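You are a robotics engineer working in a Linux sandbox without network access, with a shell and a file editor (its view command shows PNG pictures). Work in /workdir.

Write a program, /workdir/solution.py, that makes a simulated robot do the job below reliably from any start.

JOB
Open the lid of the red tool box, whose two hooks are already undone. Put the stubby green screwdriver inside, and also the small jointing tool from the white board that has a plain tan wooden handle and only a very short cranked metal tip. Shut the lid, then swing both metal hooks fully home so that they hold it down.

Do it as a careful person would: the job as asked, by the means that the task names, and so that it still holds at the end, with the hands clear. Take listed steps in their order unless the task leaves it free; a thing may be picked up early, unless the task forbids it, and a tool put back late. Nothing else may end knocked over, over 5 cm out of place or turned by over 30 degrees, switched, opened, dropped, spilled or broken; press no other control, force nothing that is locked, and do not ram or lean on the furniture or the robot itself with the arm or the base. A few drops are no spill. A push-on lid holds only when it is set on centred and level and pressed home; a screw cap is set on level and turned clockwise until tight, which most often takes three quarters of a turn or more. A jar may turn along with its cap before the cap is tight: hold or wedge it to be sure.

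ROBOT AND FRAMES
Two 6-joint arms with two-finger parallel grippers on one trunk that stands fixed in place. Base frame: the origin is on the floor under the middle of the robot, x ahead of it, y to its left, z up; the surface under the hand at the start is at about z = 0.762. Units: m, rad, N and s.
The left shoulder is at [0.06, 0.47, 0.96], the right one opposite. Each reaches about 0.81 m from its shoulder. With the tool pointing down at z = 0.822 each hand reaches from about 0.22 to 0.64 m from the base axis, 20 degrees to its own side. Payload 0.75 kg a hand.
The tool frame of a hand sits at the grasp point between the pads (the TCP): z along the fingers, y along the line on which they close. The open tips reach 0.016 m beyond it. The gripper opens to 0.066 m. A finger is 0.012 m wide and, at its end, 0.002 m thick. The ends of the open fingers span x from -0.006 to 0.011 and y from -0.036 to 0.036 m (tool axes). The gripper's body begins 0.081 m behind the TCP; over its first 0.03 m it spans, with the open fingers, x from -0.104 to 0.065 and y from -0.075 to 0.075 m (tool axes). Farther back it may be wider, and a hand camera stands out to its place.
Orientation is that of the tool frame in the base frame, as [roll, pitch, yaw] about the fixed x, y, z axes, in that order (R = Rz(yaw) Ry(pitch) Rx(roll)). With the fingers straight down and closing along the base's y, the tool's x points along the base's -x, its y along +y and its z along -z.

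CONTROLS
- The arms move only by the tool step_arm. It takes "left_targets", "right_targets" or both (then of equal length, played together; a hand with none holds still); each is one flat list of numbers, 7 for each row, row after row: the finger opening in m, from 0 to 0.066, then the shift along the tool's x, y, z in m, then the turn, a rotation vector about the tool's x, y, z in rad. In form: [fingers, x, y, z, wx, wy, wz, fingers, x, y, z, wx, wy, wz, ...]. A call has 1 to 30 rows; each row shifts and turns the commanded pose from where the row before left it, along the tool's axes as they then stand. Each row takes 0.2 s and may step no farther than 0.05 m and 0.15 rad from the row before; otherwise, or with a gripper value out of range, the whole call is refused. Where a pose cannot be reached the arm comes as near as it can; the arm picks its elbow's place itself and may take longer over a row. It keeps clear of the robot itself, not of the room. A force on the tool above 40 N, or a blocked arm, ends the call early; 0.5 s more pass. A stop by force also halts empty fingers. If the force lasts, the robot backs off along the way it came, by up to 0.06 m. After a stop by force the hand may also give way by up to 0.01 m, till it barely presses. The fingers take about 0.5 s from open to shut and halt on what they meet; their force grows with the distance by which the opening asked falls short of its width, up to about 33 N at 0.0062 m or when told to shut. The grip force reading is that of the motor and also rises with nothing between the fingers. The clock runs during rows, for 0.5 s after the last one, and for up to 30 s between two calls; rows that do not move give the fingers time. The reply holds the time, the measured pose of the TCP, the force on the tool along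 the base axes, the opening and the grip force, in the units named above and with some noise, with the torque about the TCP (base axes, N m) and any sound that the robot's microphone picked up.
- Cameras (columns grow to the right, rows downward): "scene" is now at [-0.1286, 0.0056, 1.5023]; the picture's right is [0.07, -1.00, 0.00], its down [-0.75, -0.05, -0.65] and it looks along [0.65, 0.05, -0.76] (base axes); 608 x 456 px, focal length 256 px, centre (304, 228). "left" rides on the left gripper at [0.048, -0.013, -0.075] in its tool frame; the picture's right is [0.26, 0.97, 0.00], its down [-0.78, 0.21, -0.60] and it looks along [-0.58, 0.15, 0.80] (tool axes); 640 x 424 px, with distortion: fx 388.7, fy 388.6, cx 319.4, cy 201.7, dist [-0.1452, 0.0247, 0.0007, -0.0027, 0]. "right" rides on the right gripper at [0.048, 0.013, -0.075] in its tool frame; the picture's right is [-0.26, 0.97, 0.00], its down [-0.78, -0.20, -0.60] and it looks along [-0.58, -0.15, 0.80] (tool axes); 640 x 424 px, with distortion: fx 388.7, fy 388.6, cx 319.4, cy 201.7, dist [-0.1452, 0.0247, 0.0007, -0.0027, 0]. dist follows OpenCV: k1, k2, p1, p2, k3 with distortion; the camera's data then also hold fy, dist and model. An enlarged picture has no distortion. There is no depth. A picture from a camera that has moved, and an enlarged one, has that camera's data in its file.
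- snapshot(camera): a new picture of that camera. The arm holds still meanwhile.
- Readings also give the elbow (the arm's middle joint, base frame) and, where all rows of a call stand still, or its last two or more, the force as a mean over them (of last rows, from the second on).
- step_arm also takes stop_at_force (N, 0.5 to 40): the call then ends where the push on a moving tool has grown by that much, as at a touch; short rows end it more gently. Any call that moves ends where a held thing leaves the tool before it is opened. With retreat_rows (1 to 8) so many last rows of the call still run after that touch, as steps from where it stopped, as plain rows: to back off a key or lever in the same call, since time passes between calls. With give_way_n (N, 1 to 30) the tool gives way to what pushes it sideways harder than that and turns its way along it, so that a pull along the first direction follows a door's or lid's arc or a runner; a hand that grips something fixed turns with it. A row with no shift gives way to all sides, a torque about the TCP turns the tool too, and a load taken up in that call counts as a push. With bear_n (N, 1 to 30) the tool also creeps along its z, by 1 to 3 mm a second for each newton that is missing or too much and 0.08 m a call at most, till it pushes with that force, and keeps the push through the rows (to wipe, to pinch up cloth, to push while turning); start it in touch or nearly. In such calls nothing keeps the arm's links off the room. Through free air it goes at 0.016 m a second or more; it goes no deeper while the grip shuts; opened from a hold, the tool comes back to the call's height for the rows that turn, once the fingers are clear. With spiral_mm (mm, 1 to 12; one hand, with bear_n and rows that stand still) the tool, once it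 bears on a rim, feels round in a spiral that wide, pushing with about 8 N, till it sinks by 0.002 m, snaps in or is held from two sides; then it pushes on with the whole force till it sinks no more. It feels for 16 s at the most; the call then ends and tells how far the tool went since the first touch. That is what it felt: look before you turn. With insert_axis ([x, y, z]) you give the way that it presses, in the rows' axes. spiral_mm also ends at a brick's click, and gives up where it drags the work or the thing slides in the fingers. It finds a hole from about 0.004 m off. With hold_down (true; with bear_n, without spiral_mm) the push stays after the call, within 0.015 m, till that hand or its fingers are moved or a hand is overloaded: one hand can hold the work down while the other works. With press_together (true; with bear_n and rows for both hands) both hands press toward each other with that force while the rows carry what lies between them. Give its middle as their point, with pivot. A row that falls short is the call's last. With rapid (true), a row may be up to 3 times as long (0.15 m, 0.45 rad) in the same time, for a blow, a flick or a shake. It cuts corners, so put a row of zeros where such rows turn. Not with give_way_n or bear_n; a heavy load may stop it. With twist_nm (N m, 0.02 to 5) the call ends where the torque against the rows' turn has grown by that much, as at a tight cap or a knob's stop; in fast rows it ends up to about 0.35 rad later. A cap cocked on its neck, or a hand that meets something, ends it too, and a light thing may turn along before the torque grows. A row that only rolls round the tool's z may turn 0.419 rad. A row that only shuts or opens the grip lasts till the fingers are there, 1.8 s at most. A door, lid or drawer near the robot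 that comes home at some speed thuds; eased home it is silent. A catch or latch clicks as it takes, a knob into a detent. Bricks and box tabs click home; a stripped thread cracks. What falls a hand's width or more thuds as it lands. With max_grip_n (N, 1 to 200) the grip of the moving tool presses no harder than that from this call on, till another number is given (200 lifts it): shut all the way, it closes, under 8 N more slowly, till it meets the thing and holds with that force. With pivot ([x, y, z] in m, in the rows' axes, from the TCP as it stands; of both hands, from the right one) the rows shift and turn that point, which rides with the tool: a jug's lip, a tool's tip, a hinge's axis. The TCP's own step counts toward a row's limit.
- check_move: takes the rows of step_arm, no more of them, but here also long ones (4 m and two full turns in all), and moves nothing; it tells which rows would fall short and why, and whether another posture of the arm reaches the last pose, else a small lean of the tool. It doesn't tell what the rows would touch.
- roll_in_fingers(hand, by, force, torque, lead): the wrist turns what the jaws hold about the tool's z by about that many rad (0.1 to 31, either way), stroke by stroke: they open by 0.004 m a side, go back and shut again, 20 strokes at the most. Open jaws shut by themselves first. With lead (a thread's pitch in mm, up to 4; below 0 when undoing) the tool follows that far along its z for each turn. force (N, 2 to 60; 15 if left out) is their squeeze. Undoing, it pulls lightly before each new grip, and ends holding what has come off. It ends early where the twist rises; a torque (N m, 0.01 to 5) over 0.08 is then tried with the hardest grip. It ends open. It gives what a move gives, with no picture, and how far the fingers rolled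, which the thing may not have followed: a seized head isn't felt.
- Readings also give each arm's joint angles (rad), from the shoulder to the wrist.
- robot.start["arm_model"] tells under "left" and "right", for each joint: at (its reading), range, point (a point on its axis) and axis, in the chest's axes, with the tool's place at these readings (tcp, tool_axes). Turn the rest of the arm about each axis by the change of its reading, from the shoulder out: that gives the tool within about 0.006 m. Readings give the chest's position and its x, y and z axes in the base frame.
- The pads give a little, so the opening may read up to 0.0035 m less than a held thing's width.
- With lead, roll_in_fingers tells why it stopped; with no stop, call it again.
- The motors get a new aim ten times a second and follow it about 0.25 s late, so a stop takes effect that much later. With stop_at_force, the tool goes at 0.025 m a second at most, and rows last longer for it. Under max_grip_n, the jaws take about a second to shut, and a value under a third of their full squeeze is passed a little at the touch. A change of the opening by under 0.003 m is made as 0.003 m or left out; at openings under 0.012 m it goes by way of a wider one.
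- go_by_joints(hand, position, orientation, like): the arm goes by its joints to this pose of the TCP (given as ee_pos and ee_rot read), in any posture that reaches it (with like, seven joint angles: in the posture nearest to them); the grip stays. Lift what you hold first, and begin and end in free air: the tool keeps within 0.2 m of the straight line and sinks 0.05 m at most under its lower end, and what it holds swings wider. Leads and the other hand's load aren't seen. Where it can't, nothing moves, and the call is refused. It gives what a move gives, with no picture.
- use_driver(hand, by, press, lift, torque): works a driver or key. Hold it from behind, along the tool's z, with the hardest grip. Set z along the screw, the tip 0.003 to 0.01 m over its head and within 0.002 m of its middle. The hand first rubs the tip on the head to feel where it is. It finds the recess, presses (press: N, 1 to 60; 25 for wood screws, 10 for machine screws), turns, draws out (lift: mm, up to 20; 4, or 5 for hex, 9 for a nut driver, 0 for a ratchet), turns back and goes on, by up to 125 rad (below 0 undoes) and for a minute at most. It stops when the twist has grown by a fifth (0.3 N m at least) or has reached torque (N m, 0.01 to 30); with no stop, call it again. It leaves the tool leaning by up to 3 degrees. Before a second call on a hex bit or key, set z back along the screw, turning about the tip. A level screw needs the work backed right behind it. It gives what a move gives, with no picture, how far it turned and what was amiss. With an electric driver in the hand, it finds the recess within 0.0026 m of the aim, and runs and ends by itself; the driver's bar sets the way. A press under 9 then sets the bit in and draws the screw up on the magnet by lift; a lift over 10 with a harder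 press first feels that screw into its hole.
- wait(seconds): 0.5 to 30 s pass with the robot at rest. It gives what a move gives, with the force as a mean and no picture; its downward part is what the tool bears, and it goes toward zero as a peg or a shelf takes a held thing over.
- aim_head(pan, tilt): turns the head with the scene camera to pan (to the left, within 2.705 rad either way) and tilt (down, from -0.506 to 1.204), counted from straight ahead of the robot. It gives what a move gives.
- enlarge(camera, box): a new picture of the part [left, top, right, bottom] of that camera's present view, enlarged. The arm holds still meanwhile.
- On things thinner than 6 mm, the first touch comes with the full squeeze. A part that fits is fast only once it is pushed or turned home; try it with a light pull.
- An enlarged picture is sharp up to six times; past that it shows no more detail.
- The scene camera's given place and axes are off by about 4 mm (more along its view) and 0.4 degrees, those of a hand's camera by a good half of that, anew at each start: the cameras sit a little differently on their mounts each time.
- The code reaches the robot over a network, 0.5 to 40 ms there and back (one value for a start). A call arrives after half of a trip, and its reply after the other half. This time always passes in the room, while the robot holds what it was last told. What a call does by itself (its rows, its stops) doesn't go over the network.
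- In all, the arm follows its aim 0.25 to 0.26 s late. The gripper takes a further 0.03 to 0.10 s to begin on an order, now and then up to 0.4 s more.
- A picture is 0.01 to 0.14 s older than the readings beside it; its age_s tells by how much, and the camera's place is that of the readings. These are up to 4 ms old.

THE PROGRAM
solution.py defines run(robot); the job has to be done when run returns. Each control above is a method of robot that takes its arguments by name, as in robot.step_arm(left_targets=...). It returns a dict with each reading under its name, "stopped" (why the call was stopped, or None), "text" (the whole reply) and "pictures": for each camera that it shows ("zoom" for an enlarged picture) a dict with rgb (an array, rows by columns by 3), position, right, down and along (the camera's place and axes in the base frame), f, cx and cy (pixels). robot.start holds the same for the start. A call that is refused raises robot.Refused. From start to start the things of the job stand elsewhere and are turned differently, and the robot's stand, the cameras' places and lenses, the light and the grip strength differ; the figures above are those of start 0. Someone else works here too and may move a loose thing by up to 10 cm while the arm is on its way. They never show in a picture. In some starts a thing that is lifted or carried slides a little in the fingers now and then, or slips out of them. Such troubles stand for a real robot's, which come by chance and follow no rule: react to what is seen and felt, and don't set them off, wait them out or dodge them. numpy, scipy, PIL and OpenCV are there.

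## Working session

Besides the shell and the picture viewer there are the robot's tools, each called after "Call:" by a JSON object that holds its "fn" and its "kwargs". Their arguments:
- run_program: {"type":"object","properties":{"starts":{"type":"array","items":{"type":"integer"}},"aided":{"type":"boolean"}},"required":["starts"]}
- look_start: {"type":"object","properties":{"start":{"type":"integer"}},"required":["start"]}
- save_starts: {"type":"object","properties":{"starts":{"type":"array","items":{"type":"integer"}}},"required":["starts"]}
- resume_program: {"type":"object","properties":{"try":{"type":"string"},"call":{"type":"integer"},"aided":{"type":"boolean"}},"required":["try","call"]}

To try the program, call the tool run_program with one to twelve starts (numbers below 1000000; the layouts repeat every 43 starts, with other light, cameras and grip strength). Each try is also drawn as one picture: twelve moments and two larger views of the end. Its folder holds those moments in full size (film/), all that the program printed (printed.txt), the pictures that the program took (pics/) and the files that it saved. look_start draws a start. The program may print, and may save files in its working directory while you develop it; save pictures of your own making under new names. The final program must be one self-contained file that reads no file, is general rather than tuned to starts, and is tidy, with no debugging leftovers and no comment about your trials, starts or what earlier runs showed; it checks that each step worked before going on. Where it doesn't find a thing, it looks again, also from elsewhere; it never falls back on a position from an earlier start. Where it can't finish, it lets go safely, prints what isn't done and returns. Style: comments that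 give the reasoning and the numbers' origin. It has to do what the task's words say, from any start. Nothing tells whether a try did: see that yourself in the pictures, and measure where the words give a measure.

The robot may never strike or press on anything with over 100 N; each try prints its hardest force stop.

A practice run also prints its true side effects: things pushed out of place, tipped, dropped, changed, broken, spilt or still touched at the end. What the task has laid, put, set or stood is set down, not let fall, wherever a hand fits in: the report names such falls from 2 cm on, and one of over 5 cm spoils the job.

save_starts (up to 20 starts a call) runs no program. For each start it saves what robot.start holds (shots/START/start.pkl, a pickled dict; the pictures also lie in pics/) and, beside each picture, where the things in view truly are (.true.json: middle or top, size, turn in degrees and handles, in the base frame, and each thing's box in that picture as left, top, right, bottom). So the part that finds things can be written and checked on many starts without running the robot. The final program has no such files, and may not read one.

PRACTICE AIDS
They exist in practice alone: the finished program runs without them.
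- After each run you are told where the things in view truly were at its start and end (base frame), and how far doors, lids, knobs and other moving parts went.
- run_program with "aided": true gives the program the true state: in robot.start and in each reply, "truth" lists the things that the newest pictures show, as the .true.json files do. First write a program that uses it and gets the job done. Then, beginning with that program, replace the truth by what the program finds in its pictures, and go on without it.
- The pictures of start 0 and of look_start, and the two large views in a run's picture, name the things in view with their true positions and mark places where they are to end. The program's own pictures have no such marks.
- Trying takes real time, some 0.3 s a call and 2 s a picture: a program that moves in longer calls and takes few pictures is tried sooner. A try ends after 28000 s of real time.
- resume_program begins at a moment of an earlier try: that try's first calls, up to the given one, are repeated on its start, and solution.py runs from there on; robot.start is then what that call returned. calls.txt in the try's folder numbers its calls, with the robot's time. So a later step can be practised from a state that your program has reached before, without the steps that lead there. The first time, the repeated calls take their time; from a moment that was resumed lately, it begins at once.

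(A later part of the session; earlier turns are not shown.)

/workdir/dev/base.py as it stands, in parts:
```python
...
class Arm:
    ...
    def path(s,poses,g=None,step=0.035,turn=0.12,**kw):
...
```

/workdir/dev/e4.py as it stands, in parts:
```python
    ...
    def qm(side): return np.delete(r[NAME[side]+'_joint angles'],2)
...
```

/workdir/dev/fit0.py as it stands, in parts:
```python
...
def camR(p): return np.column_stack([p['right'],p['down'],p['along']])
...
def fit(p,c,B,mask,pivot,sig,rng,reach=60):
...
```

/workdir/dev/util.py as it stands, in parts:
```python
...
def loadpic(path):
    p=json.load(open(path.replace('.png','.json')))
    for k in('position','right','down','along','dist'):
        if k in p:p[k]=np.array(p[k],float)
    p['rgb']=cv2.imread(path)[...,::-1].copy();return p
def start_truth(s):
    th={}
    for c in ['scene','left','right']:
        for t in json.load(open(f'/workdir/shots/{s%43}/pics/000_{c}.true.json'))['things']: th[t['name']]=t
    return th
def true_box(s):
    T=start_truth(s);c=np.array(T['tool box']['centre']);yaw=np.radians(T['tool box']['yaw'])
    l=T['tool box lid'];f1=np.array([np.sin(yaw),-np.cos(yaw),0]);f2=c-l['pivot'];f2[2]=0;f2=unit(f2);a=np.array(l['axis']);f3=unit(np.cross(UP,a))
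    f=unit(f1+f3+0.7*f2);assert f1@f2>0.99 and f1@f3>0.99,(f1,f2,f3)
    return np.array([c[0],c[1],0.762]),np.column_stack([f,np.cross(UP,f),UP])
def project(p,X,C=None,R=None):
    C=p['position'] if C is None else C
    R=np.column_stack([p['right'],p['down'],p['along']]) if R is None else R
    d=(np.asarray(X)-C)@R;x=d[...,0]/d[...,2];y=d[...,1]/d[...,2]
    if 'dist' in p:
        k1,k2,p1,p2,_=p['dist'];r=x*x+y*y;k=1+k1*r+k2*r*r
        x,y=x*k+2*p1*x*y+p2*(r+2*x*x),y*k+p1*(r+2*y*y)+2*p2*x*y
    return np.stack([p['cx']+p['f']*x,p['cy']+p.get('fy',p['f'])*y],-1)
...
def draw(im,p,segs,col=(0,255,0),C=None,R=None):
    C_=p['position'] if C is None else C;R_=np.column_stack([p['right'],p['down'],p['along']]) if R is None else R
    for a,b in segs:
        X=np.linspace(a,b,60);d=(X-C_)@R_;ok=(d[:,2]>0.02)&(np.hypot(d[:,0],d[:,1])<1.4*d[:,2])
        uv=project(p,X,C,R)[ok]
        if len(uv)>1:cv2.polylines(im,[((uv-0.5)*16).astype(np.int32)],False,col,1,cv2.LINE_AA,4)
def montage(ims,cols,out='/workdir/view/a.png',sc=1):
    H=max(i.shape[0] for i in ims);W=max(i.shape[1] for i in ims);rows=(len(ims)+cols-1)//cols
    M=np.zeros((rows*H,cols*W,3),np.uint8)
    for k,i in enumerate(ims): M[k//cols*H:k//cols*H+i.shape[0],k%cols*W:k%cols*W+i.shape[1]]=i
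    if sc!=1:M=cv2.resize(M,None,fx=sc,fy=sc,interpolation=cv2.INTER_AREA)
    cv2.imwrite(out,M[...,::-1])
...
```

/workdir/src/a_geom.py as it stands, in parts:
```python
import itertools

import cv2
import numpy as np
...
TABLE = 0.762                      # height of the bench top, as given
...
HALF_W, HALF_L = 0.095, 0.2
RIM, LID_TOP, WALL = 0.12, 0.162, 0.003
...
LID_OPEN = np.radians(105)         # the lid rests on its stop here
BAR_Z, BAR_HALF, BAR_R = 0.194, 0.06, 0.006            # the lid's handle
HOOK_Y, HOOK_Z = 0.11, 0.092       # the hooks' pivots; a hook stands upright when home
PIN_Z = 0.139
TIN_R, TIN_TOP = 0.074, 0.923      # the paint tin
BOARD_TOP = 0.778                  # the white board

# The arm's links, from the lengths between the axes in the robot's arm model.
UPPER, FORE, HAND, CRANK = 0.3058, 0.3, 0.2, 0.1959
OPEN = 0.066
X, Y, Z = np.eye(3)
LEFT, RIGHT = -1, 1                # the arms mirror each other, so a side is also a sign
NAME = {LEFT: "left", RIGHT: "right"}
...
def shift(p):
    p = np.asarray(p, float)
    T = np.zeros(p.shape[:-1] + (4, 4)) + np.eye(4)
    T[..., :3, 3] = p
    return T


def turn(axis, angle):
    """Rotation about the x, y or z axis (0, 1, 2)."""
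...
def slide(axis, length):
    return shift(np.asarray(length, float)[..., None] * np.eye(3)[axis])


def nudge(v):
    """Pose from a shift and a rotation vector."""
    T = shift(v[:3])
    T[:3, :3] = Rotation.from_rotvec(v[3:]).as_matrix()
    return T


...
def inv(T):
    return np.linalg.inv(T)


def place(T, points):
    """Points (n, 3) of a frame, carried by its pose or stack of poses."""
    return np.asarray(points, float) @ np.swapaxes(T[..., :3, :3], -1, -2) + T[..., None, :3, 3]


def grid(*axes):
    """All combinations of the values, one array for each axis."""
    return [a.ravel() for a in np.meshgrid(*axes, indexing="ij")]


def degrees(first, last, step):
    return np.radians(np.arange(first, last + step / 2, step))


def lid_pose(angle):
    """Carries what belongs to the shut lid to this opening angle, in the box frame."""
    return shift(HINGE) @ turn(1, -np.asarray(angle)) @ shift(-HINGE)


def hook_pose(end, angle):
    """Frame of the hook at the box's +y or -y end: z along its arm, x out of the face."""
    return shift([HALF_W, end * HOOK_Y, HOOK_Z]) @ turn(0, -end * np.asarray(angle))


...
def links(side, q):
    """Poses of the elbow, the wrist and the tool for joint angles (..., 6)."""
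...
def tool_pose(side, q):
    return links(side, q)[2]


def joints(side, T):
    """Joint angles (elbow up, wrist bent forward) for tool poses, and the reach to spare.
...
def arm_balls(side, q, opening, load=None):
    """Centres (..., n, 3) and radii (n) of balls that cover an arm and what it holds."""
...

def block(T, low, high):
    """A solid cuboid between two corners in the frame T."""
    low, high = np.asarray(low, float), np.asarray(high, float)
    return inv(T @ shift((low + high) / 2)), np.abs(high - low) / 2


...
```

```bash
cd /workdir; cat > dev/fr.py <<'EOF'
import sys,pickle;sys.path.insert(0,'../src')
from a_geom import *
import matplotlib; matplotlib.use('Agg'); import matplotlib.pyplot as plt
EOF
python -c "import matplotlib" ; cat > dev/fr.py <<'EOF'
import sys,pickle;sys.path.insert(0,'../src')
from a_geom import *
np.set_printoptions(precision=1,suppress=True,linewidth=160)
def grav(side,q):
    def U(q):
        e,w,t=links(side,q);return 1.5*e[2,3]+1.0*w[2,3]+0.5*t[2,3]
    return np.array([(U(q+np.eye(6)[k]*1e-5)-U(q))/1e-5 for k in range(6)])*9.81
im=np.full((1200,1800,3),255,np.uint8)
for si,s in enumerate((14,21,3)):
    log=pickle.load(open(f'../runs/010_start{s}/log.pkl','rb'))
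    for ki,side in enumerate((LEFT,RIGHT)):
        E=[e for e in log if e[0]==side][1:];dq=np.array([e[2]-e[1] for e in E]);er=np.array([e[3]-e[2] for e in E]);G=np.array([grav(side,e[2]) for e in E])
        for j in range(6):
            ok=np.abs(dq[:,j])>0.04;sg=np.sign(dq[ok,j]);g=G[ok,j]
            A=np.c_[-sg,np.ones(ok.sum())]
            if j in(1,2,3,4):A=np.c_[A,g-g.mean(),-sg*(np.abs(g)-np.abs(g).mean())]
            x=np.linalg.lstsq(A,er[ok,j],rcond=None)[0];print(s,side,j,x*1000,'res',(np.std(er[ok,j]-A@x)*1000).round(1),'g',g.mean().round(1),g.std().round(1))
            ox,oy=j*300+150,(si*2+ki)*200+100
            cv2.line(im,(ox-140,oy),(ox+140,oy),(0,0,0));cv2.line(im,(ox,oy-90),(ox,oy+90),(0,0,0))
            for a,b,e in zip(dq[:,j],er[:,j],E):cv2.circle(im,(int(ox+np.clip(a*700,-140,140)),int(oy-b*2000)),2,(255,0,0) if e[4]>0.02 else (0,0,255),-1)
cv2.imwrite('../view/a.png',im)
EOF
cd dev; python fr.py
```

```text
14 -1 0 [  2.4 -14.1] res 8.2 g 0.0 0.0
14 -1 1 [14.3  5.7 -1.9  0.9] res 3.7 g -4.2 2.2
14 -1 2 [ 8.2  8.1  4.9 -2.7] res 2.9 g -4.6 0.3
14 -1 3 [ 4.  19.1 -6.2  7.7] res 4.7 g 0.2 0.4
14 -1 4 [ 6.   3.1 -0.3 -1.1] res 6.5 g -0.2 0.3
14 -1 5 [  3.5 -11.7] res 6.5 g 0.0 0.0
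14 1 0 [  3.7 -15.7] res 11.6 g 0.0 0.0
14 1 1 [14.2  4.1 -1.4  1.1] res 4.8 g -4.0 2.1
14 1 2 [7.2 5.1 1.5 2.6] res 2.5 g -4.5 0.3
14 1 3 [  4.8  13.8 -24.   -0.7] res 6.9 g 0.5 0.2
14 1 4 [ 6.1  9.6 -3.7  2.7] res 5.1 g -0.1 0.3
14 1 5 [  5.3 -13.3] res 10.9 g 0.0 0.0
21 -1 0 [2.6 3. ] res 3.1 g 0.0 0.0
21 -1 1 [14.2  6.  -2.1  0.8] res 2.9 g -4.2 2.2
21 -1 2 [8.4 1.8 0.9 2.3] res 2.7 g -4.6 0.3
21 -1 3 [ 3.4 -0.7 -1.9  2.7] res 3.6 g 0.2 0.4
21 -1 4 [ 4.4  0.8 -6.   4.5] res 3.1 g -0.2 0.3
21 -1 5 [3.6 1.2] res 3.1 g 0.0 0.0
21 1 0 [ 4.2 -8.2] res 5.7 g 0.0 0.0
21 1 1 [14.   4.8 -1.3  1. ] res 2.8 g -4.0 2.1
21 1 2 [ 8.4  2.7  0.7 -0. ] res 2.0 g -4.5 0.3
21 1 3 [  4.7   3.1 -12.9  -7.8] res 4.4 g 0.5 0.2
21 1 4 [ 3.8  6.9 -4.2  1.8] res 3.7 g -0.1 0.3
21 1 5 [ 3.9 -3.7] res 6.6 g 0.0 0.0
3 -1 0 [  4.3 -19.6] res 10.3 g 0.0 0.0
3 -1 1 [14.4  5.1 -1.8  0.8] res 3.8 g -4.2 2.2
3 -1 2 [ 9.2 10.   6.5 -1.4] res 3.5 g -4.6 0.3
3 -1 3 [ 3.3 24.9 -7.   5.3] res 7.1 g 0.2 0.4
3 -1 4 [ 5.7  3.9 -2.1 -4.2] res 8.9 g -0.2 0.3
3 -1 5 [  2.1 -15.3] res 7.0 g 0.0 0.0
3 1 0 [  4.1 -15.8] res 10.6 g 0.0 0.0
3 1 1 [13.9  6.  -1.   0.7] res 4.6 g -4.0 2.1
3 1 2 [7.4 5.9 1.4 0.5] res 3.0 g -4.5 0.3
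3 1 3 [  4.2  13.6 -24.7  -1.6] res 6.4 g 0.5 0.2
3 1 4 [ 5.6 10.5  0.6  1.8] res 4.6 g -0.1 0.3
3 1 5 [  6.1 -13.2] res 9.8 g 0.0 0.0Traceback (most recent call last):
  File "<string>", line 1, in <module>
    import matplotlib
ModuleNotFoundError: No module named 'matplotlib'
```

View /workdir/view/a.png

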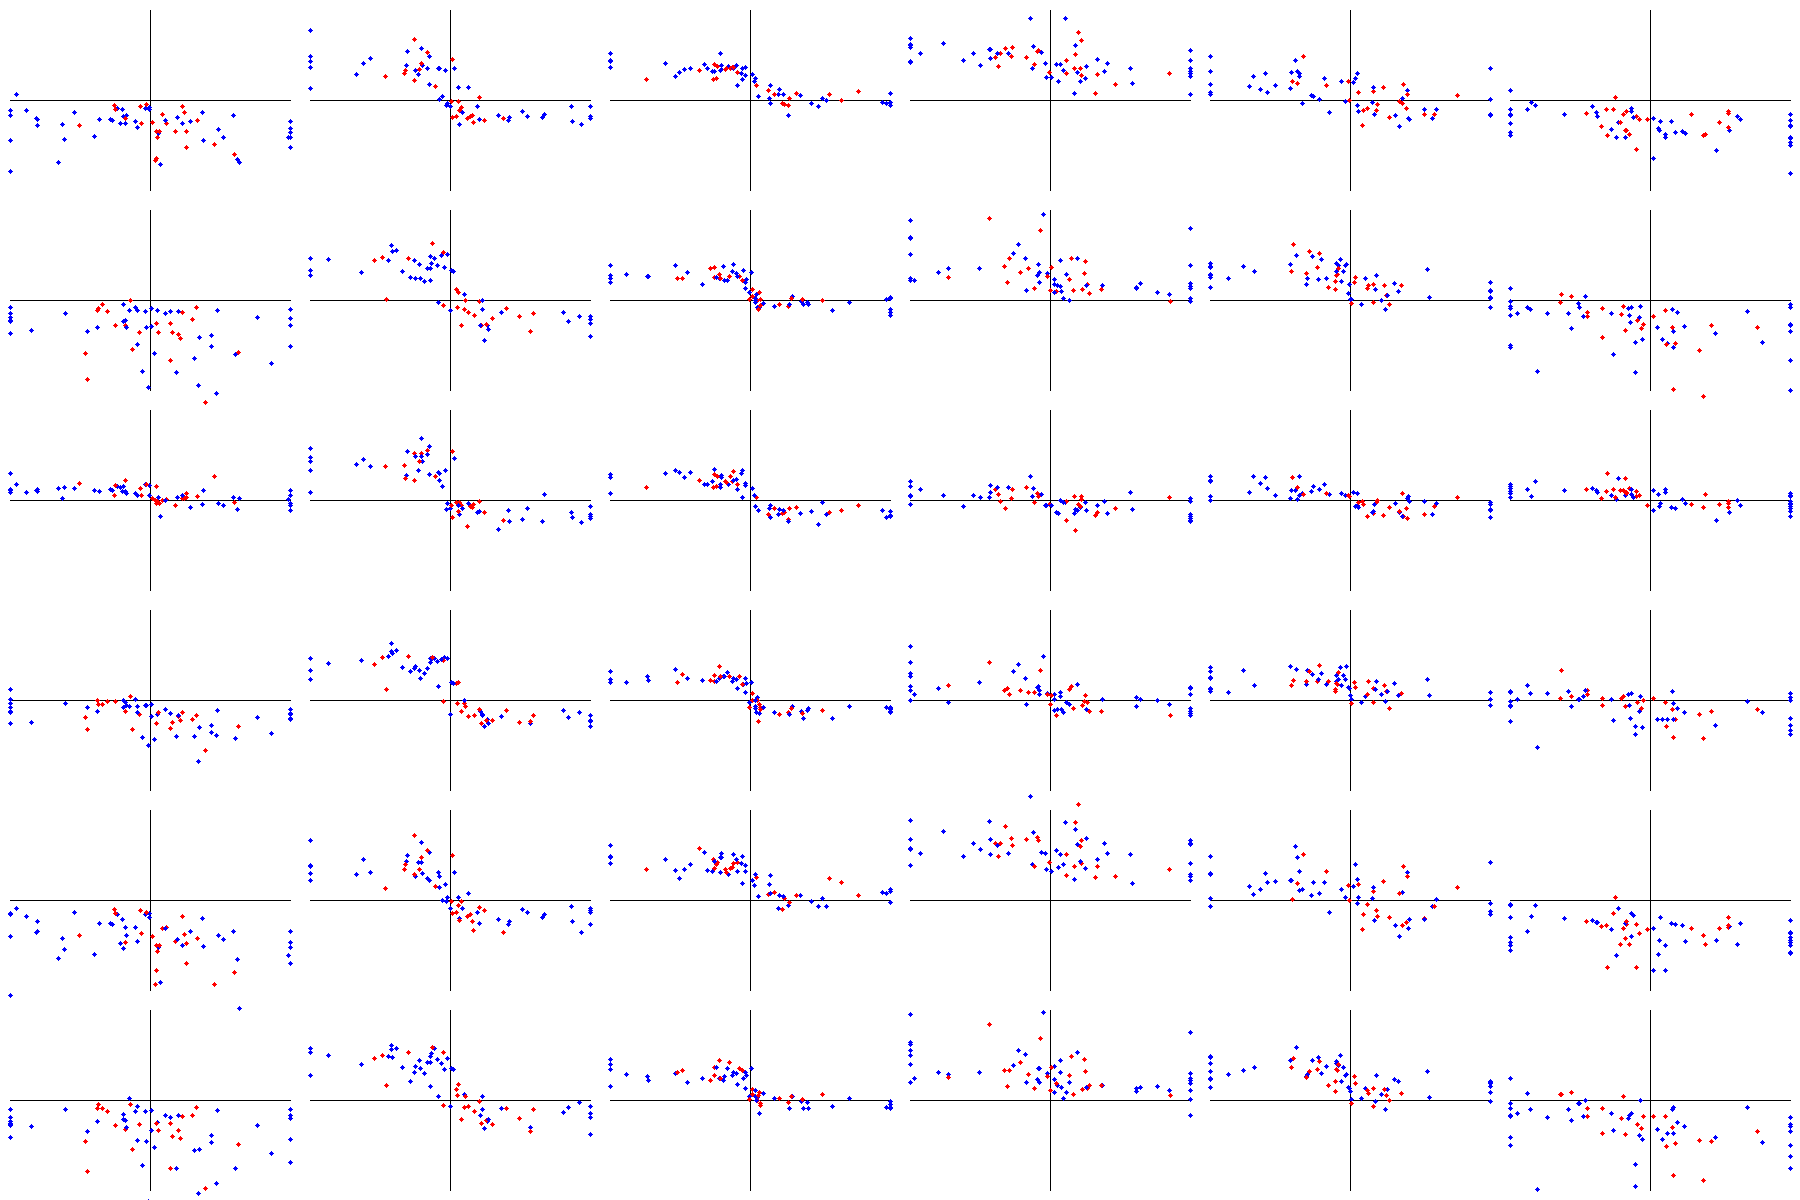

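```bash
cd /workdir/dev; cat > fr2.py <<'EOF'
from fr import *
from scipy.optimize import least_squares
print('----')
for si,s in enumerate((14,21,3)):
    log=pickle.load(open(f'../runs/010_start{s}/log.pkl','rb'))
    for ki,side in enumerate((LEFT,RIGHT)):
        E=[e for e in log if e[0]==side];qc=np.array([e[2] for e in E]);qm=np.array([e[3] for e in E]);G=np.array([grav(side,e[2]) for e in E]);T=tool_pose(side,qc)
        def model(x):
            c=joints(side,nudge(x[:6])@T)[0];q=qm[0];out=[]
            for k in range(1,len(E)):
                b=x[6:12]+np.r_[0,x[12]*abs(G[k,1]),x[13]*abs(G[k,2]),0,0,0];m=c[k]-G[k]*np.r_[0,x[14],x[15],x[16],x[16],0]
                q=np.clip(q,m-b,m+b);out.append(q-qm[k])
            return np.array(out)
        r=least_squares(lambda x:np.r_[model(x).ravel(),x[13]*10],np.r_[np.zeros(6),.004,.01,.008,.004,.004,.004,0,0,0,0,0]);x=r.x*1000;R=model(r.x)*1000
        print(s,side,'E',x[:6],'b',x[6:12],x[12:14],'sag',x[14:],'res',R.std(0),'early/late',R[:20].mean(0),R[-20:].mean(0))
EOF
python fr2.py | sed -n '/----/,$p'
```

```text
----
14 -1 E [  3.1 -17.7   7.3 -16.8  -4.3  -1. ] b [ 3.1 11.   7.4  3.3  5.   3.4] [ 0.7 -0.1] sag [2.3 1.  6.8] res [2.9 3.1 3.  3.1 3.  3.9] early/late [ 0.9 -1.3  0.7  1.   0.6  1.1] [-0.7 -0.4 -1.3  0.3  1.3  0.2]
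14 1 E [ 12.1  12.    5.5  12.5 -13.    1.9] b [2.7 8.7 6.3 3.6 4.3 3.6] [1.3 0.1] sag [2.6 1.7 9. ] res [3.7 3.2 2.8 2.8 3.3 4.3] early/late [-2.5 -2.5 -0.4  1.3  3.1 -1.1] [ 2.6 -2.1  1.6 -0.5 -0.5  1.7]
21 -1 E [ 5.1 -1.1  0.  -0.4 -5.1 -1. ] b [ 2.9 10.9  7.7  3.1  4.3  3.3] [0.6 0.1] sag [2.1 1.  5.5] res [2.7 2.8 2.9 3.1 2.9 3. ] early/late [ 0.7 -1.1  1.5  0.6 -0.2  0.7] [-1.   0.4 -1.2  0.4  0.9  0.3]
21 1 E [ 6.4  3.1  2.5  3.7 -6.8  0.1] b [3.6 9.1 8.  3.6 2.9 2.6] [ 1.1 -0. ] sag [2.4 1.4 5.9] res [2.7 2.7 2.2 2.8 2.8 3.5] early/late [-1.6 -1.1 -1.   0.7  2.5 -0.2] [ 1.7 -2.2  1.2 -0.9 -0.4  0.4]
3 -1 E [  0.8 -22.2   9.6 -21.3  -1.8   0.2] b [4.3 9.3 7.3 2.9 4.7 2.7] [1.  0.1] sag [2.  1.  5.9] res [2.8 2.9 3.4 3.1 3.1 3.4] early/late [ 0.8 -1.4  1.8  1.4 -0.3  0.1] [-0.8  0.8 -1.2  0.2  1.   0.2]
3 1 E [ 5.1 12.9  6.4 13.5 -6.9  1.8] b [ 3.3 10.   6.6  3.3  4.7  3.6] [0.9 0.1] sag [2.3 1.3 6.5] res [3.4 3.4 2.8 2.8 3.  4.1] early/late [-1.6 -1.9 -0.2  1.4  2.8 -0.7] [ 1.6 -2.4  0.8 -0.7 -0.2  0.7]
```

```bash
cd /workdir/dev; cat > hk.py <<'EOF'
import sys;sys.path.insert(0,'../src')
from fit0 import *
import a_geom as g
c,B=true_box(2);p=loadpic('../runs/005_start2/pics/001_zoom.png')
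mask=np.zeros(p['rgb'].shape[:2],np.uint8)
dl,(C,R),cov,ni,nv=fit(p,c,B,mask,p['position'],np.array([.005]*3+[.007]*3),np.random.default_rng(0),reach=30);print(dl,ni,nv)
box=g.shift(c);box[:3,:3]=B
def cub(T,lo,hi):
    V=np.array(list(__import__('itertools').product(*zip(lo,hi))));V=g.place(T,V)
    return [(V[i],V[j]) for i in range(8) for j in range(i) if (i^j) in(1,2,4)]
ims=[]
for f,end in(('002',-1),('003',1)):
    q=loadpic(f'../runs/005_start2/pics/{f}_zoom.png');Cq=C;Rq=rot(dl[3:])@camR(q)
    for k in('f','cx','cy'):q[k]*=3
    q['rgb']=cv2.resize(q['rgb'],None,fx=3,fy=3,interpolation=cv2.INTER_CUBIC);q['rgb']=(255*(q['rgb']/255.)**0.7).astype(np.uint8)
    T=box@g.hook_pose(end,np.radians(50.5));im=q['rgb'].copy()
    for lo,hi in(((0.002,-0.009,-0.009),(0.008,0.009,0.009)),((0.002,0.005,0),(0.008,0.013,0.058)),((0.002,-0.008,0.052),(0.008,0.013,0.06)),((0.008,0.008,0.044),(0.026,0.016,0.064))):
        draw(im,q,cub(T,np.array(lo)*[1,end,1],np.array(hi)*[1,end,1]),C=Cq,R=Rq)
    draw(im,q,cub(box,(0.095,end*.11-.004,.135),(0.107,end*.11+.004,.143)),C=Cq,R=Rq)
    u,v=project(q,g.place(T,[[0.01,0,0.025]])[0],Cq,Rq).astype(int)
    ims+=[x[v-280:v+260,max(u-400,0):u+400] for x in(q['rgb'],im)]
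montage(ims,2)
EOF
python hk.py
```

```text
[ 0.0002 -0.0007  0.0024 -0.003  -0.006   0.0007] 380 450
```

View /workdir/view/a.png

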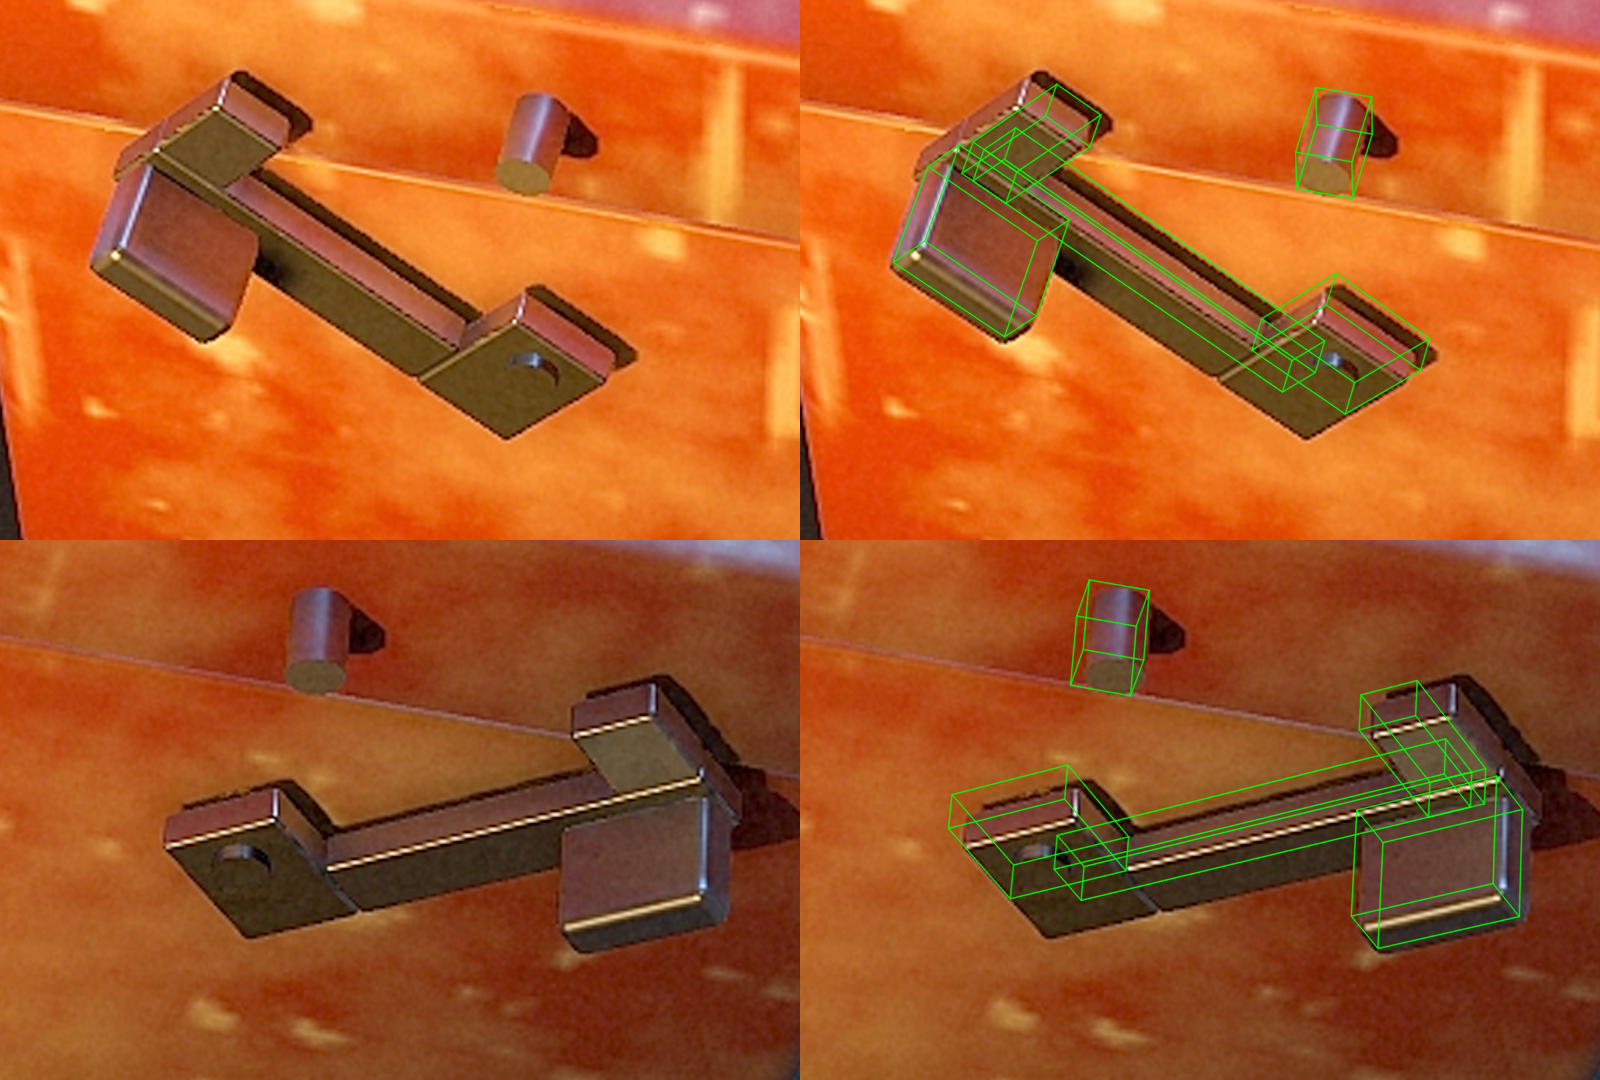

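```bash
cd /workdir; python - <<'EOF'
s=open('src/a_geom.py').read()
s=s[:s.index('def block(T, low, high):')]
s=s.replace('''PIN_Z = 0.139
''','''PIN_Z = 0.139
# A hook's boss, arm, head and thumb tab, as corners in its frame (y points outward).
HOOK_PARTS = np.array([[(2, -7, -7), (8, 16, 10)], [(2, 6, 10), (8, 16, 52)],
                       [(2, -8, 52), (8, 16, 64)], [(8, 8, 44), (26, 16, 64)]]) / 1000
''')
s=s.replace('''X, Y, Z = np.eye(3)
''','''TIP = np.array([0.003, 0, 0.016])  # the middle of the shut finger tips, in the tool frame
X, Y, Z = np.eye(3)
''')
s=s.replace('''def lid_pose(angle):''','''DOWN = turn(1, np.pi)              # fingers straight down, closing along y


def lid_pose(angle):''')
s+='''def block(T, low, high, weight=1):
    """A solid cuboid between two corners in the frame T.

    A gap to it counts weight times, for things that the fingers are meant to come close to.
    """
    low, high = np.asarray(low, float), np.asarray(high, float)
    return inv(T @ shift((low + high) / 2)), np.abs(high - low) / 2, weight


def tray(T, z0, z1):
    """Four walls of the box's outline between two heights."""
    w, l = HALF_W, HALF_L
    return ([block(T, (s * w, -l, z0), (s * (w - WALL), l, z1)) for s in (-1, 1)]
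            + [block(T, (-w, s * l, z0), (w, s * (l - WALL), z1)) for s in (-1, 1)])


def box_solids(box, angle, handle=True, hooks=True):
    """The box with its lid at this angle; the part to be worked on can be left out."""
    lid = box @ lid_pose(angle)
    if angle < 0.1:
        solids = [block(box, (-HALF_W, -HALF_L, 0), (HALF_W, HALF_L, LID_TOP))]
    else:
        solids = tray(box, 0, RIM) + tray(lid, RIM, LID_TOP)
        solids.append(block(lid, (-HALF_W, -HALF_L, LID_TOP - WALL), (HALF_W, HALF_L, LID_TOP)))
    if handle:
        solids.append(block(lid, (-BAR_R, -BAR_HALF - BAR_R, LID_TOP),
                            (BAR_R, BAR_HALF + BAR_R, BAR_Z + BAR_R)))
    for end in (-1, 1):
        solids.append(block(lid @ shift([HALF_W, end * HOOK_Y, PIN_Z]),
                            (0, -0.004, -0.004), (0.012, 0.004, 0.004)))
        if hooks:
            solids.append(block(box, (HALF_W, end * 0.095, 0.075),
                                (HALF_W + 0.026, end * 0.175, RIM + 0.025)))
    return solids


def slab(top, weight=1):
    """Everything in front of the robot up to this height."""
    return block(np.eye(4), (0, -2, 0), (2, 2, top), weight)


def tin_solids(tin, weight=1):
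    """The tin as an eight-sided pillar, a little wider for the ears of its bail."""
    return [block(shift([*tin, 0]) @ turn(2, a), (-TIN_R - 0.004, -0.033, 0),
                  (TIN_R + 0.004, 0.033, TIN_TOP), weight) for a in degrees(0, 135, 45)]


# The robot's own deck and the mast of its head.
BODY = [block(np.eye(4), (-1, -0.6, 0), (0.185, 0.6, 0.84)),
        block(np.eye(4), (-1, -0.25, 0), (0, 0.25, 2))]


def arm_solids(side, q):
    """An arm as an obstacle for the other one."""
    elbow, wrist, tool = links(side, q)
    return [block(tool, (-0.025, -0.05, -0.08), (0.03, 0.05, 0.016)),
            block(tool, (-0.115, -0.085, -0.135), (0.075, 0.085, -0.06)),
            block(tool, (-0.045, -0.045, -0.24), (0.045, 0.045, -0.12)),
            block(wrist, (-0.05, -0.05, -FORE), (0.05, 0.05, 0.04)),
            block(elbow, (-0.06, -0.06, -UPPER), (0.06, 0.06, 0.06))]


def clearance(centres, radii, solids):
    """The narrowest gap between each set of balls and the solids; below zero they meet."""
    gap = np.full(centres.shape[:-2], 1.0)
    flat = centres.reshape(-1, 3).T
    for into, half, weight in solids:
        d = np.abs(into[:3, :3] @ flat + into[:3, 3:]) - half[:, None]
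        apart = np.sqrt((np.maximum(d, 0) ** 2).sum(0)) + np.minimum(d.max(0), 0)
        gap = np.minimum(gap, weight * (apart.reshape(centres.shape[:-1]) - radii).min(-1))
    return gap


Plan = namedtuple("Plan", "merit side index path")


def best_plans(paths, cost, openings, scenes, sides, load=None, count=1):
    """The best of many tool paths (n, steps, 4, 4), for any of the arms named.

    openings and scenes hold the finger opening and the solids for each step.  A path's merit
    is in metres: its narrowest gap, counted up to 12 mm, and a third of its reach to spare,
    counted up to 30 mm, less its cost.  Paths are checked in the order of the merit that they
    could have at best, so most never need it.
    """
    plans = []
    for side in sides:
        q, spare = joints(side, paths)
        spare = spare.min(1)
        smooth = np.abs(np.diff(q, axis=1)).max((1, 2), initial=0) < 1.0
        base = np.minimum(spare, 0.03) / 3 - cost
        order = np.argsort(-base)
        order = order[(smooth & (spare > 0))[order]]
        for first in range(0, len(order), 100):
            bar = plans[-1].merit if len(plans) == count else -1
            batch = order[first:first + 100]
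            gap = np.full(len(batch), 0.012)
            if base[batch[0]] + gap[0] <= bar:
                break
            for step in np.roll(np.arange(len(scenes)), -1):
                balls = arm_balls(side, q[batch, step], openings[step], load)
                gap = np.minimum(gap, clearance(*balls, scenes[step]))
                alive = (gap > 0.001) & (gap + base[batch] > bar)
                batch, gap = batch[alive], gap[alive]
            plans += [Plan(g + base[i], side, i, paths[i]) for i, g in zip(batch, gap)]
            plans = sorted(plans, key=lambda plan: -plan.merit)[:count]
    return plans


def best_plan(*args, **named):
    return next(iter(best_plans(*args, **named)), None)


def merit(plan):
    return plan.merit if plan else -1


def chain(*parts):
    """Joins poses (n, 4, 4) and paths (n, steps, 4, 4) into paths."""
    return np.concatenate([p if p.ndim == 4 else p[:, None] for p in parts], 1)
'''
s=s.replace("import itertools\n","import itertools\nfrom collections import namedtuple\n")
open('src/a_geom.py','w').write(s)
EOF
cat > src/b_plans.py <<'EOF'


# ---------------------------------------------------------------- ways to do each step
# Each planner lays out a family of hand paths and lets best_plan choose.  The small costs
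# prefer upright, central holds where reach and clearance leave the choice.
FLIPS = (0, np.pi)
BAR_OPENING = 0.04                 # leaves 14 mm on either side of the handle's bar
RELAY = np.radians(27)             # lid angle at which a finger fits well under its edge


def plan_handle(box, room, first, last, sides):
    """Hold the lid's handle while the lid goes from one angle to another.

    The round bar rolls between the pads, so the hand need not turn as far as the lid does.
    The path: standing off, the swing, standing off.
    """
    lean, pitch0, pitch1, flip, along = grid(degrees(-50, 50, 10), degrees(-40, 40, 10),
                                             degrees(-30, 50, 10), FLIPS, (-0.025, 0, 0.025))
    t = np.linspace(0, 1, 3 + int(abs(last - first) / 0.3))
    angles = first + t * (last - first)
    pitch = pitch0[:, None] + t * (pitch1 - pitch0)[:, None]
    swing = (box @ lid_pose(angles) @ shift(BAR_Z * Z) @ slide(1, along)[:, None] @ turn(1, pitch)
             @ (turn(0, lean) @ DOWN @ turn(2, flip + np.pi / 2) @ slide(2, 0.002))[:, None])
    off = slide(2, -0.07)
    cost = 0.002 * np.abs(pitch1 - pitch0) + 0.002 * (pitch0 ** 2 + pitch1 ** 2 + lean ** 2)
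    openings = [BAR_OPENING] * 2 + [2 * BAR_R] * (len(t) - 2) + [BAR_OPENING] * 2
    scenes = [room + box_solids(box, a, handle=False) for a in np.r_[first, angles, last]]
    return best_plan(chain(swing[:, 0] @ off, swing, swing[:, -1] @ off),
                     cost + 0.02 * np.abs(along), openings, scenes, sides)


def plan_fork(box, room, holder, side):
    """Carry the lid between RELAY and wide open with the open fingers astride its front wall.

    holder is the other arm, which has the lid's handle at the lower end of this swing.
    The path: standing off, the swing upward, standing off.
    """
    lean, lag0, lag1, flip, along = grid(
        degrees(-50, 50, 10), degrees(-10, 30, 10), degrees(10, 55, 15), FLIPS,
        (-0.165, -0.14, -0.075, -0.04, 0, 0.04, 0.075, 0.14, 0.165))
    t = np.linspace(0, 1, 7)
    angles = RELAY + t * (LID_OPEN - RELAY)
    lag = lag0[:, None] + t * (lag1 - lag0)[:, None]
    swing = (box @ lid_pose(angles) @ shift([HALF_W, 0, (RIM + LID_TOP) / 2])
             @ slide(1, along)[:, None] @ turn(1, lag + np.pi / 2)
             @ (turn(0, lean) @ DOWN @ turn(2, flip + np.pi / 2) @ slide(2, 0.02))[:, None])
    off = slide(2, -0.07)
    scenes = [room + box_solids(box, a) for a in np.r_[RELAY, angles, LID_OPEN]]
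    scenes[:2] = [solids + holder for solids in scenes[:2]]
    return best_plan(chain(swing[:, 0] @ off, swing, swing[:, -1] @ off),
                     0.002 * (lag0 ** 2 + lag1 ** 2 + lean ** 2), [OPEN] * 9, scenes, [side])


def plan_lid(box, room):
    """Plans for the handle and, where one hand can't follow it all the way, for the fork."""
    alone = plan_handle(box, room, 0, LID_OPEN, (LEFT, RIGHT))
    options = [(merit(alone) + 0.006, alone, None)]       # one hand is the simpler way
    for side in (LEFT, RIGHT) if merit(alone) < 0.012 else ():
        handle = plan_handle(box, room, 0, RELAY, [side])
        if handle:
            holder = arm_solids(side, joints(side, handle.path[-2])[0])
            fork = plan_fork(box, room, holder, -side)
            options.append((min(merit(handle), merit(fork)), handle, fork))
    return max(options, key=lambda option: option[0])


def plan_hook(box, room, end, angle, sides):
    """Push a hook's tab along its arc with one finger tip, from this angle to home.

    The path: standing off, a finger's width outside the tab, the arc.  The solid tab is kept
    12 mm ahead of the tip throughout, so that no other part of the hand meets it much sooner.
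    """
    lean, tilt, roll, finger, proud = grid(degrees(-30, 80, 10), degrees(-30, 50, 8),
                                           degrees(0, 340, 20), (-1, 1), (0.018, 0.022))
    angles = np.linspace(angle + 0.25, 0, 5)
    tips = place(hook_pose(end, angles), [[0, end * 0.016, 0.052]])[:, 0]
    hand = turn(0, -end * lean) @ turn(1, tilt) @ DOWN @ turn(2, roll)
    arc = (box @ shift(tips) @ (slide(0, proud) @ hand
                                @ shift(-TIP - np.outer(finger, Y) * HOOK_OPENING / 2))[:, None])
    # The tip pushes best with its end or its flat pad; either should face along the arc,
    # most of all at the start, where the arc climbs steeply.
    way = hook_pose(end, np.array([angle, 0]))[:, :3, 1] * -end
    facing = np.hypot(np.maximum(hand[:, :3, 2] @ way.T, 0),
                      np.maximum(-finger[:, None] * hand[:, :3, 1] @ way.T, 0))
    cost = 0.02 * (1 - facing.min(1)) + 0.5 * (proud - 0.018) + 0.002 * lean ** 2
    low, high = HOOK_PARTS[3] * [1, end, 1]
    fixed = room + box_solids(box, 0, hooks=False)
    scenes = [fixed + [block(box @ hook_pose(end, a), low, high)]
              for a in np.r_[angle, np.minimum(angles - 0.23, angle)]]
    return best_plan(chain(arc[:, 0] @ slide(2, -0.07), arc), cost, [HOOK_OPENING] * 6,
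                     scenes, sides)


HOOK_OPENING = 0.05
EOF
cat > dev/feas.py <<'EOF'
import sys,time
exec(''.join(open(f'/workdir/src/{f}.py').read() for f in('a_geom','b_plans')))
from util import true_box,start_truth
def boxT(s):
    c,B=true_box(s);T=shift(c);T[:3,:3]=B;return T
def d(p): return '%s%5.1f'%(NAME[p.side][0],p.merit*1000) if p else '  --  '
if __name__=='__main__':
  for s in range(int(sys.argv[1]),43,2):
    box=boxT(s);room=[slab(TABLE)]+BODY+tin_solids(start_truth(s)['stubby screwdriver']['centre'][:2]);A=box[0,0]<0
    t=time.time();m,h,f=plan_lid(box,room);t1=time.time();o=[]
    for end in(1,-1):
        p=plan_hook(box,room,end,np.radians(50),(LEFT,RIGHT));o.append(d(p))
        if p:
            g=grid(degrees(-30, 80, 10), degrees(-30, 50, 8),degrees(0, 340, 20), (-1, 1), (0.018, 0.022));o[-1]+=' l%3.0f t%3.0f r%3.0f f%2d'%(*[np.degrees(x[p.index]) for x in g[:3]],g[3][p.index])
    print('%2d'%s,'A' if A else 'B',d(h),d(f),'|',' | '.join(o),'%.1f %.1f'%(t1-t,time.time()-t1),flush=True)
EOF
cd dev; export OMP_NUM_THREADS=1; (python feas.py 0 > /tmp/f0 & python feas.py 1 > /tmp/f1; wait); sort -n /tmp/f0 /tmp/f1
```

```text
 0 B l 20.5 r 17.7 |   --   | r 15.9 l 50 t 18 r  0 f-1 0.4 0.2
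 1 B r 21.9 l 15.3 | l  8.7 l 60 t 18 r  0 f 1 | r 14.4 l 40 t 18 r  0 f-1 0.5 0.2
 2 A r 10.2 l 13.8 | r  8.8 l 30 t 50 r  0 f 1 | l  9.4 l 40 t 18 r180 f 1 0.2 0.2
 3 A r 19.8 l 11.0 | r  7.8 l 40 t 18 r180 f-1 | l 13.0 l 40 t 34 r  0 f-1 0.2 0.2
 4 B l 13.3 r 14.6 |   --   | r 17.6 l 40 t 26 r  0 f-1 0.4 0.2
 5 A l 13.2 r 19.2 | r  8.1 l 40 t 18 r  0 f 1 | l  5.4 l 30 t 10 r180 f 1 0.2 0.3
 6 B r 10.6   --   |   --   |   --   0.1 0.4
 7 A l  9.7 r 19.9 | r  2.9 l 40 t 10 r180 f-1 | l 10.9 l 30 t 50 r  0 f-1 0.2 0.2
 8 A l 14.1 r 18.2 | r  3.9 l 40 t 10 r180 f-1 | l 10.9 l 40 t 42 r  0 f-1 0.2 0.2
 9 A l 14.1 r 20.8 | r  2.0 l 30 t 34 r180 f-1 | l 10.0 l 40 t 42 r  0 f-1 0.2 0.2
10 B l 20.9 r 21.2 |   --   | r 16.9 l 40 t 34 r  0 f-1 0.3 0.2
11 A r 12.2 l 20.9 | r 11.4 l 50 t 18 r180 f-1 | l  8.5 l 40 t 26 r  0 f-1 0.2 0.2
12 A r 10.1   --   | r  9.3 l 40 t 26 r  0 f 1 | l 14.2 l 40 t 18 r180 f 1 0.1 0.2
13 B l 17.4 r 12.1 |   --   | r 11.6 l 40 t 18 r  0 f-1 0.3 0.2
14 A r 20.6 l 14.8 | r  3.1 l 40 t 10 r180 f-1 | l  9.8 l 40 t 26 r  0 f-1 0.2 0.2
15 B r 20.5 l 17.2 | l 14.1 l 50 t 18 r  0 f 1 | r-16.5 l 60 t 10 r180 f-1 0.4 0.2
16 A l 15.6 r 13.0 | r 15.5 l 40 t 18 r180 f-1 | l 15.3 l 40 t 18 r  0 f-1 0.2 0.1
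17 A l 10.1 r 20.0 | r  3.6 l 30 t 42 r  0 f 1 | l  8.8 l 50 t 18 r180 f 1 0.2 0.2
18 A l 14.7 r 13.8 | r  9.8 l 40 t 18 r180 f-1 | l  9.1 l 40 t 42 r  0 f-1 0.2 0.2
19 A l  8.5 r 19.8 | r  1.5 l 30 t 10 r180 f-1 | l 11.1 l 30 t 50 r  0 f-1 0.2 0.2
20 B r 20.8 l 11.4 |   --   |   --   0.3 0.3
21 B r  4.6   --   |   --   | r 16.0 l 40 t 18 r  0 f-1 0.3 0.1
22 A r 10.1   --   | r  8.7 l 40 t 18 r  0 f 1 | l  3.8 l 20 t 10 r180 f 1 0.2 0.3
23 B l 14.5 r 15.1 |   --   | r 17.6 l 40 t 26 r  0 f-1 0.4 0.2
24 A r 14.7 l 19.4 | r 13.8 l 40 t 18 r180 f-1 | l 15.4 l 40 t 34 r  0 f-1 0.2 0.1
25 B r  5.8   --   |   --   | r 13.9 l 40 t 18 r  0 f-1 0.3 0.1
26 A l 11.3 r 15.3 | r  8.6 l 40 t 18 r180 f-1 | l  8.2 l 30 t 50 r  0 f-1 0.2 0.2
27 A l 14.2 r 13.6 | r 10.9 l 40 t 18 r180 f-1 | l 13.9 l 40 t 34 r  0 f-1 0.2 0.2
28 A l 12.7 r 20.5 | r  8.5 l 40 t 26 r  0 f 1 | l  5.7 l 30 t 50 r  0 f-1 0.2 0.2
29 B r 20.7 l 17.0 | l 12.2 l 50 t 18 r  0 f 1 | r  4.9 l 50 t 10 r  0 f-1 0.4 0.2
30 A r 20.6 l 14.9 | r  3.0 l 40 t 10 r180 f-1 | l 10.0 l 40 t 26 r  0 f-1 0.2 0.2
31 A l 17.4 r 15.2 | r 10.8 l 40 t 42 r  0 f 1 | l  8.4 l 40 t 18 r180 f 1 0.2 0.2
32 A l 19.3 r 14.4 | r  9.8 l 40 t 18 r180 f-1 | l  8.3 l 20 t 26 r180 f 1 0.2 0.2
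33 A l 18.6 r 12.0 | r 12.1 l 40 t 18 r180 f-1 | l  9.2 l 30 t 18 r  0 f-1 0.3 0.2
34 B r 21.6 l 19.0 | l  6.4 l 20 t 10 r180 f-1 |   --   0.4 0.3
35 B r 20.6 l 16.0 | l 11.7 l 50 t 18 r  0 f 1 | r -0.9 l 70 t 10 r180 f 1 0.4 0.2
36 B l 21.3 r 18.8 | l  2.3 l 50 t 10 r  0 f 1 | r 17.4 l 40 t 26 r  0 f-1 0.4 0.2
37 A l 17.5 r 14.6 | r  9.3 l 40 t 18 r  0 f 1 | l  4.1 l 30 t 18 r180 f 1 0.2 0.3
38 A l 16.7 r 18.0 | r  7.8 l 40 t 18 r180 f-1 | l 11.1 l 40 t 42 r  0 f-1 0.2 0.2
39 B r 21.0 l 18.1 | l 11.8 l 50 t 26 r  0 f 1 |   --   0.3 0.2
40 B l 18.4 r 14.3 |   --   | r 14.7 l 40 t 18 r  0 f-1 0.4 0.2
41 A r 13.9 l 20.8 | r 11.0 l 40 t 18 r180 f-1 | l 10.0 l 40 t 26 r  0 f-1 0.2 0.2
42 A l 16.2 r 18.0 | r  2.7 l 30 t 34 r  0 f 1 | l  9.2 l 40 t 34 r  0 f-1 0.2 0.2
```

```bash
cd /workdir/dev; python - <<'EOF'
import pickle,numpy as np
d=pickle.load(open('../shots/8/start.pkl','rb'))
print(np.array(d['arm_model']['right']['range']).round(2).tolist());print(np.array(d['arm_model']['left']['range']).round(2).tolist())
exec(open('feas.py').read().split("if __name__")[0])
np.set_printoptions(precision=2,suppress=True,linewidth=150)
for s,end in((8,1),(19,1),(9,1),(22,-1),(2,1)):
    box=boxT(s);room=[slab(TABLE)]+BODY+tin_solids(start_truth(s)['stubby screwdriver']['centre'][:2])
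    p=plan_hook(box,room,end,np.radians(50),(LEFT,RIGHT));q,sp=joints(p.side,p.path);print(s,d(p));print(np.c_[q,sp*1000])
    print([round(float(clearance(*arm_balls(p.side,q[k],0.05),room+box_solids(box,0,hooks=False)))*1000,1) for k in range(6)])
EOF
```

```text
[[-3.05, 3.05], [-1.82, 1.22], [0.0, 0.0], [0.03, 3.11], [-3.05, 3.05], [-1.83, 2.2], [-3.05, 3.05]]
[[-3.05, 3.05], [-1.82, 1.22], [0.0, 0.0], [0.03, 3.11], [-3.05, 3.05], [-1.83, 2.2], [-3.05, 3.05]]
8 r  3.9
[[ 0.43 -0.53  2.64  0.86  0.7  -0.06  3.  ]
 [ 0.61 -0.22  2.64  1.3   0.43 -0.43  3.18]
 [ 0.63 -0.27  2.61  1.15  0.44 -0.26  4.68]
 [ 0.66 -0.29  2.57  1.04  0.45 -0.11  6.54]
 [ 0.71 -0.29  2.53  0.95  0.45  0.02  8.59]
 [ 0.75 -0.27  2.49  0.89  0.43  0.12 10.66]]
[29.6, 7.5, 6.4, 6.2, 7.6, 9.6]
19 r  1.5
[[ 0.66 -0.61  2.6   0.38  0.69  0.58  5.14]
 [ 0.75 -0.31  2.63  0.58  0.36  0.41  3.4 ]
 [ 0.76 -0.35  2.6   0.48  0.41  0.53  5.18]
 [ 0.79 -0.36  2.55  0.4   0.45  0.63  7.36]
 [ 0.82 -0.35  2.51  0.34  0.48  0.72  9.71]
 [ 0.86 -0.33  2.46  0.29  0.49  0.8  12.06]]
[27.2, 6.2, 4.1, 6.7, 9.2, 11.2]
9 r  2.0
[[ 1.6  -0.52  2.69 -0.98  0.82  2.51  0.55]
 [ 1.36 -0.22  2.69 -1.42  0.54  2.86  0.47]
 [ 1.36 -0.27  2.66 -1.3   0.56  2.71  2.17]
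 [ 1.36 -0.28  2.61 -1.2   0.58  2.6   4.46]
 [ 1.37 -0.27  2.56 -1.14  0.6   2.53  7.08]
 [ 1.38 -0.25  2.5  -1.11  0.62  2.5   9.79]]
[42.7, 9.9, 5.6, 13.5, 16.9, 15.4]
22 l  3.8
[[ 0.8  -0.02  2.02  0.3   0.84  0.32 32.21]
 [ 0.84  0.15  2.05  0.36  0.65  0.28 22.25]
 [ 0.85  0.13  2.02  0.33  0.69  0.33 24.45]
 [ 0.87  0.12  1.98  0.31  0.73  0.37 26.37]
 [ 0.9   0.12  1.94  0.28  0.76  0.42 27.88]
 [ 0.93  0.13  1.9   0.26  0.78  0.47 28.9 ]]
[28.2, 1.3, 2.5, 5.4, 10.6, 11.6]
2 r  8.8
[[ 1.37  0.06  2.35 -1.55  0.74 -0.28 17.53]
 [ 1.22  0.27  2.24 -1.79  0.66 -0.13 22.9 ]
 [ 1.22  0.23  2.21 -1.71  0.65 -0.22 22.56]
 [ 1.23  0.22  2.17 -1.63  0.65 -0.31 22.58]
 [ 1.24  0.22  2.13 -1.56  0.66 -0.39 22.93]
 [ 1.26  0.24  2.07 -1.5   0.67 -0.46 23.5 ]]
[48.1, 9.2, 7.0, 13.9, 18.1, 16.0]
```

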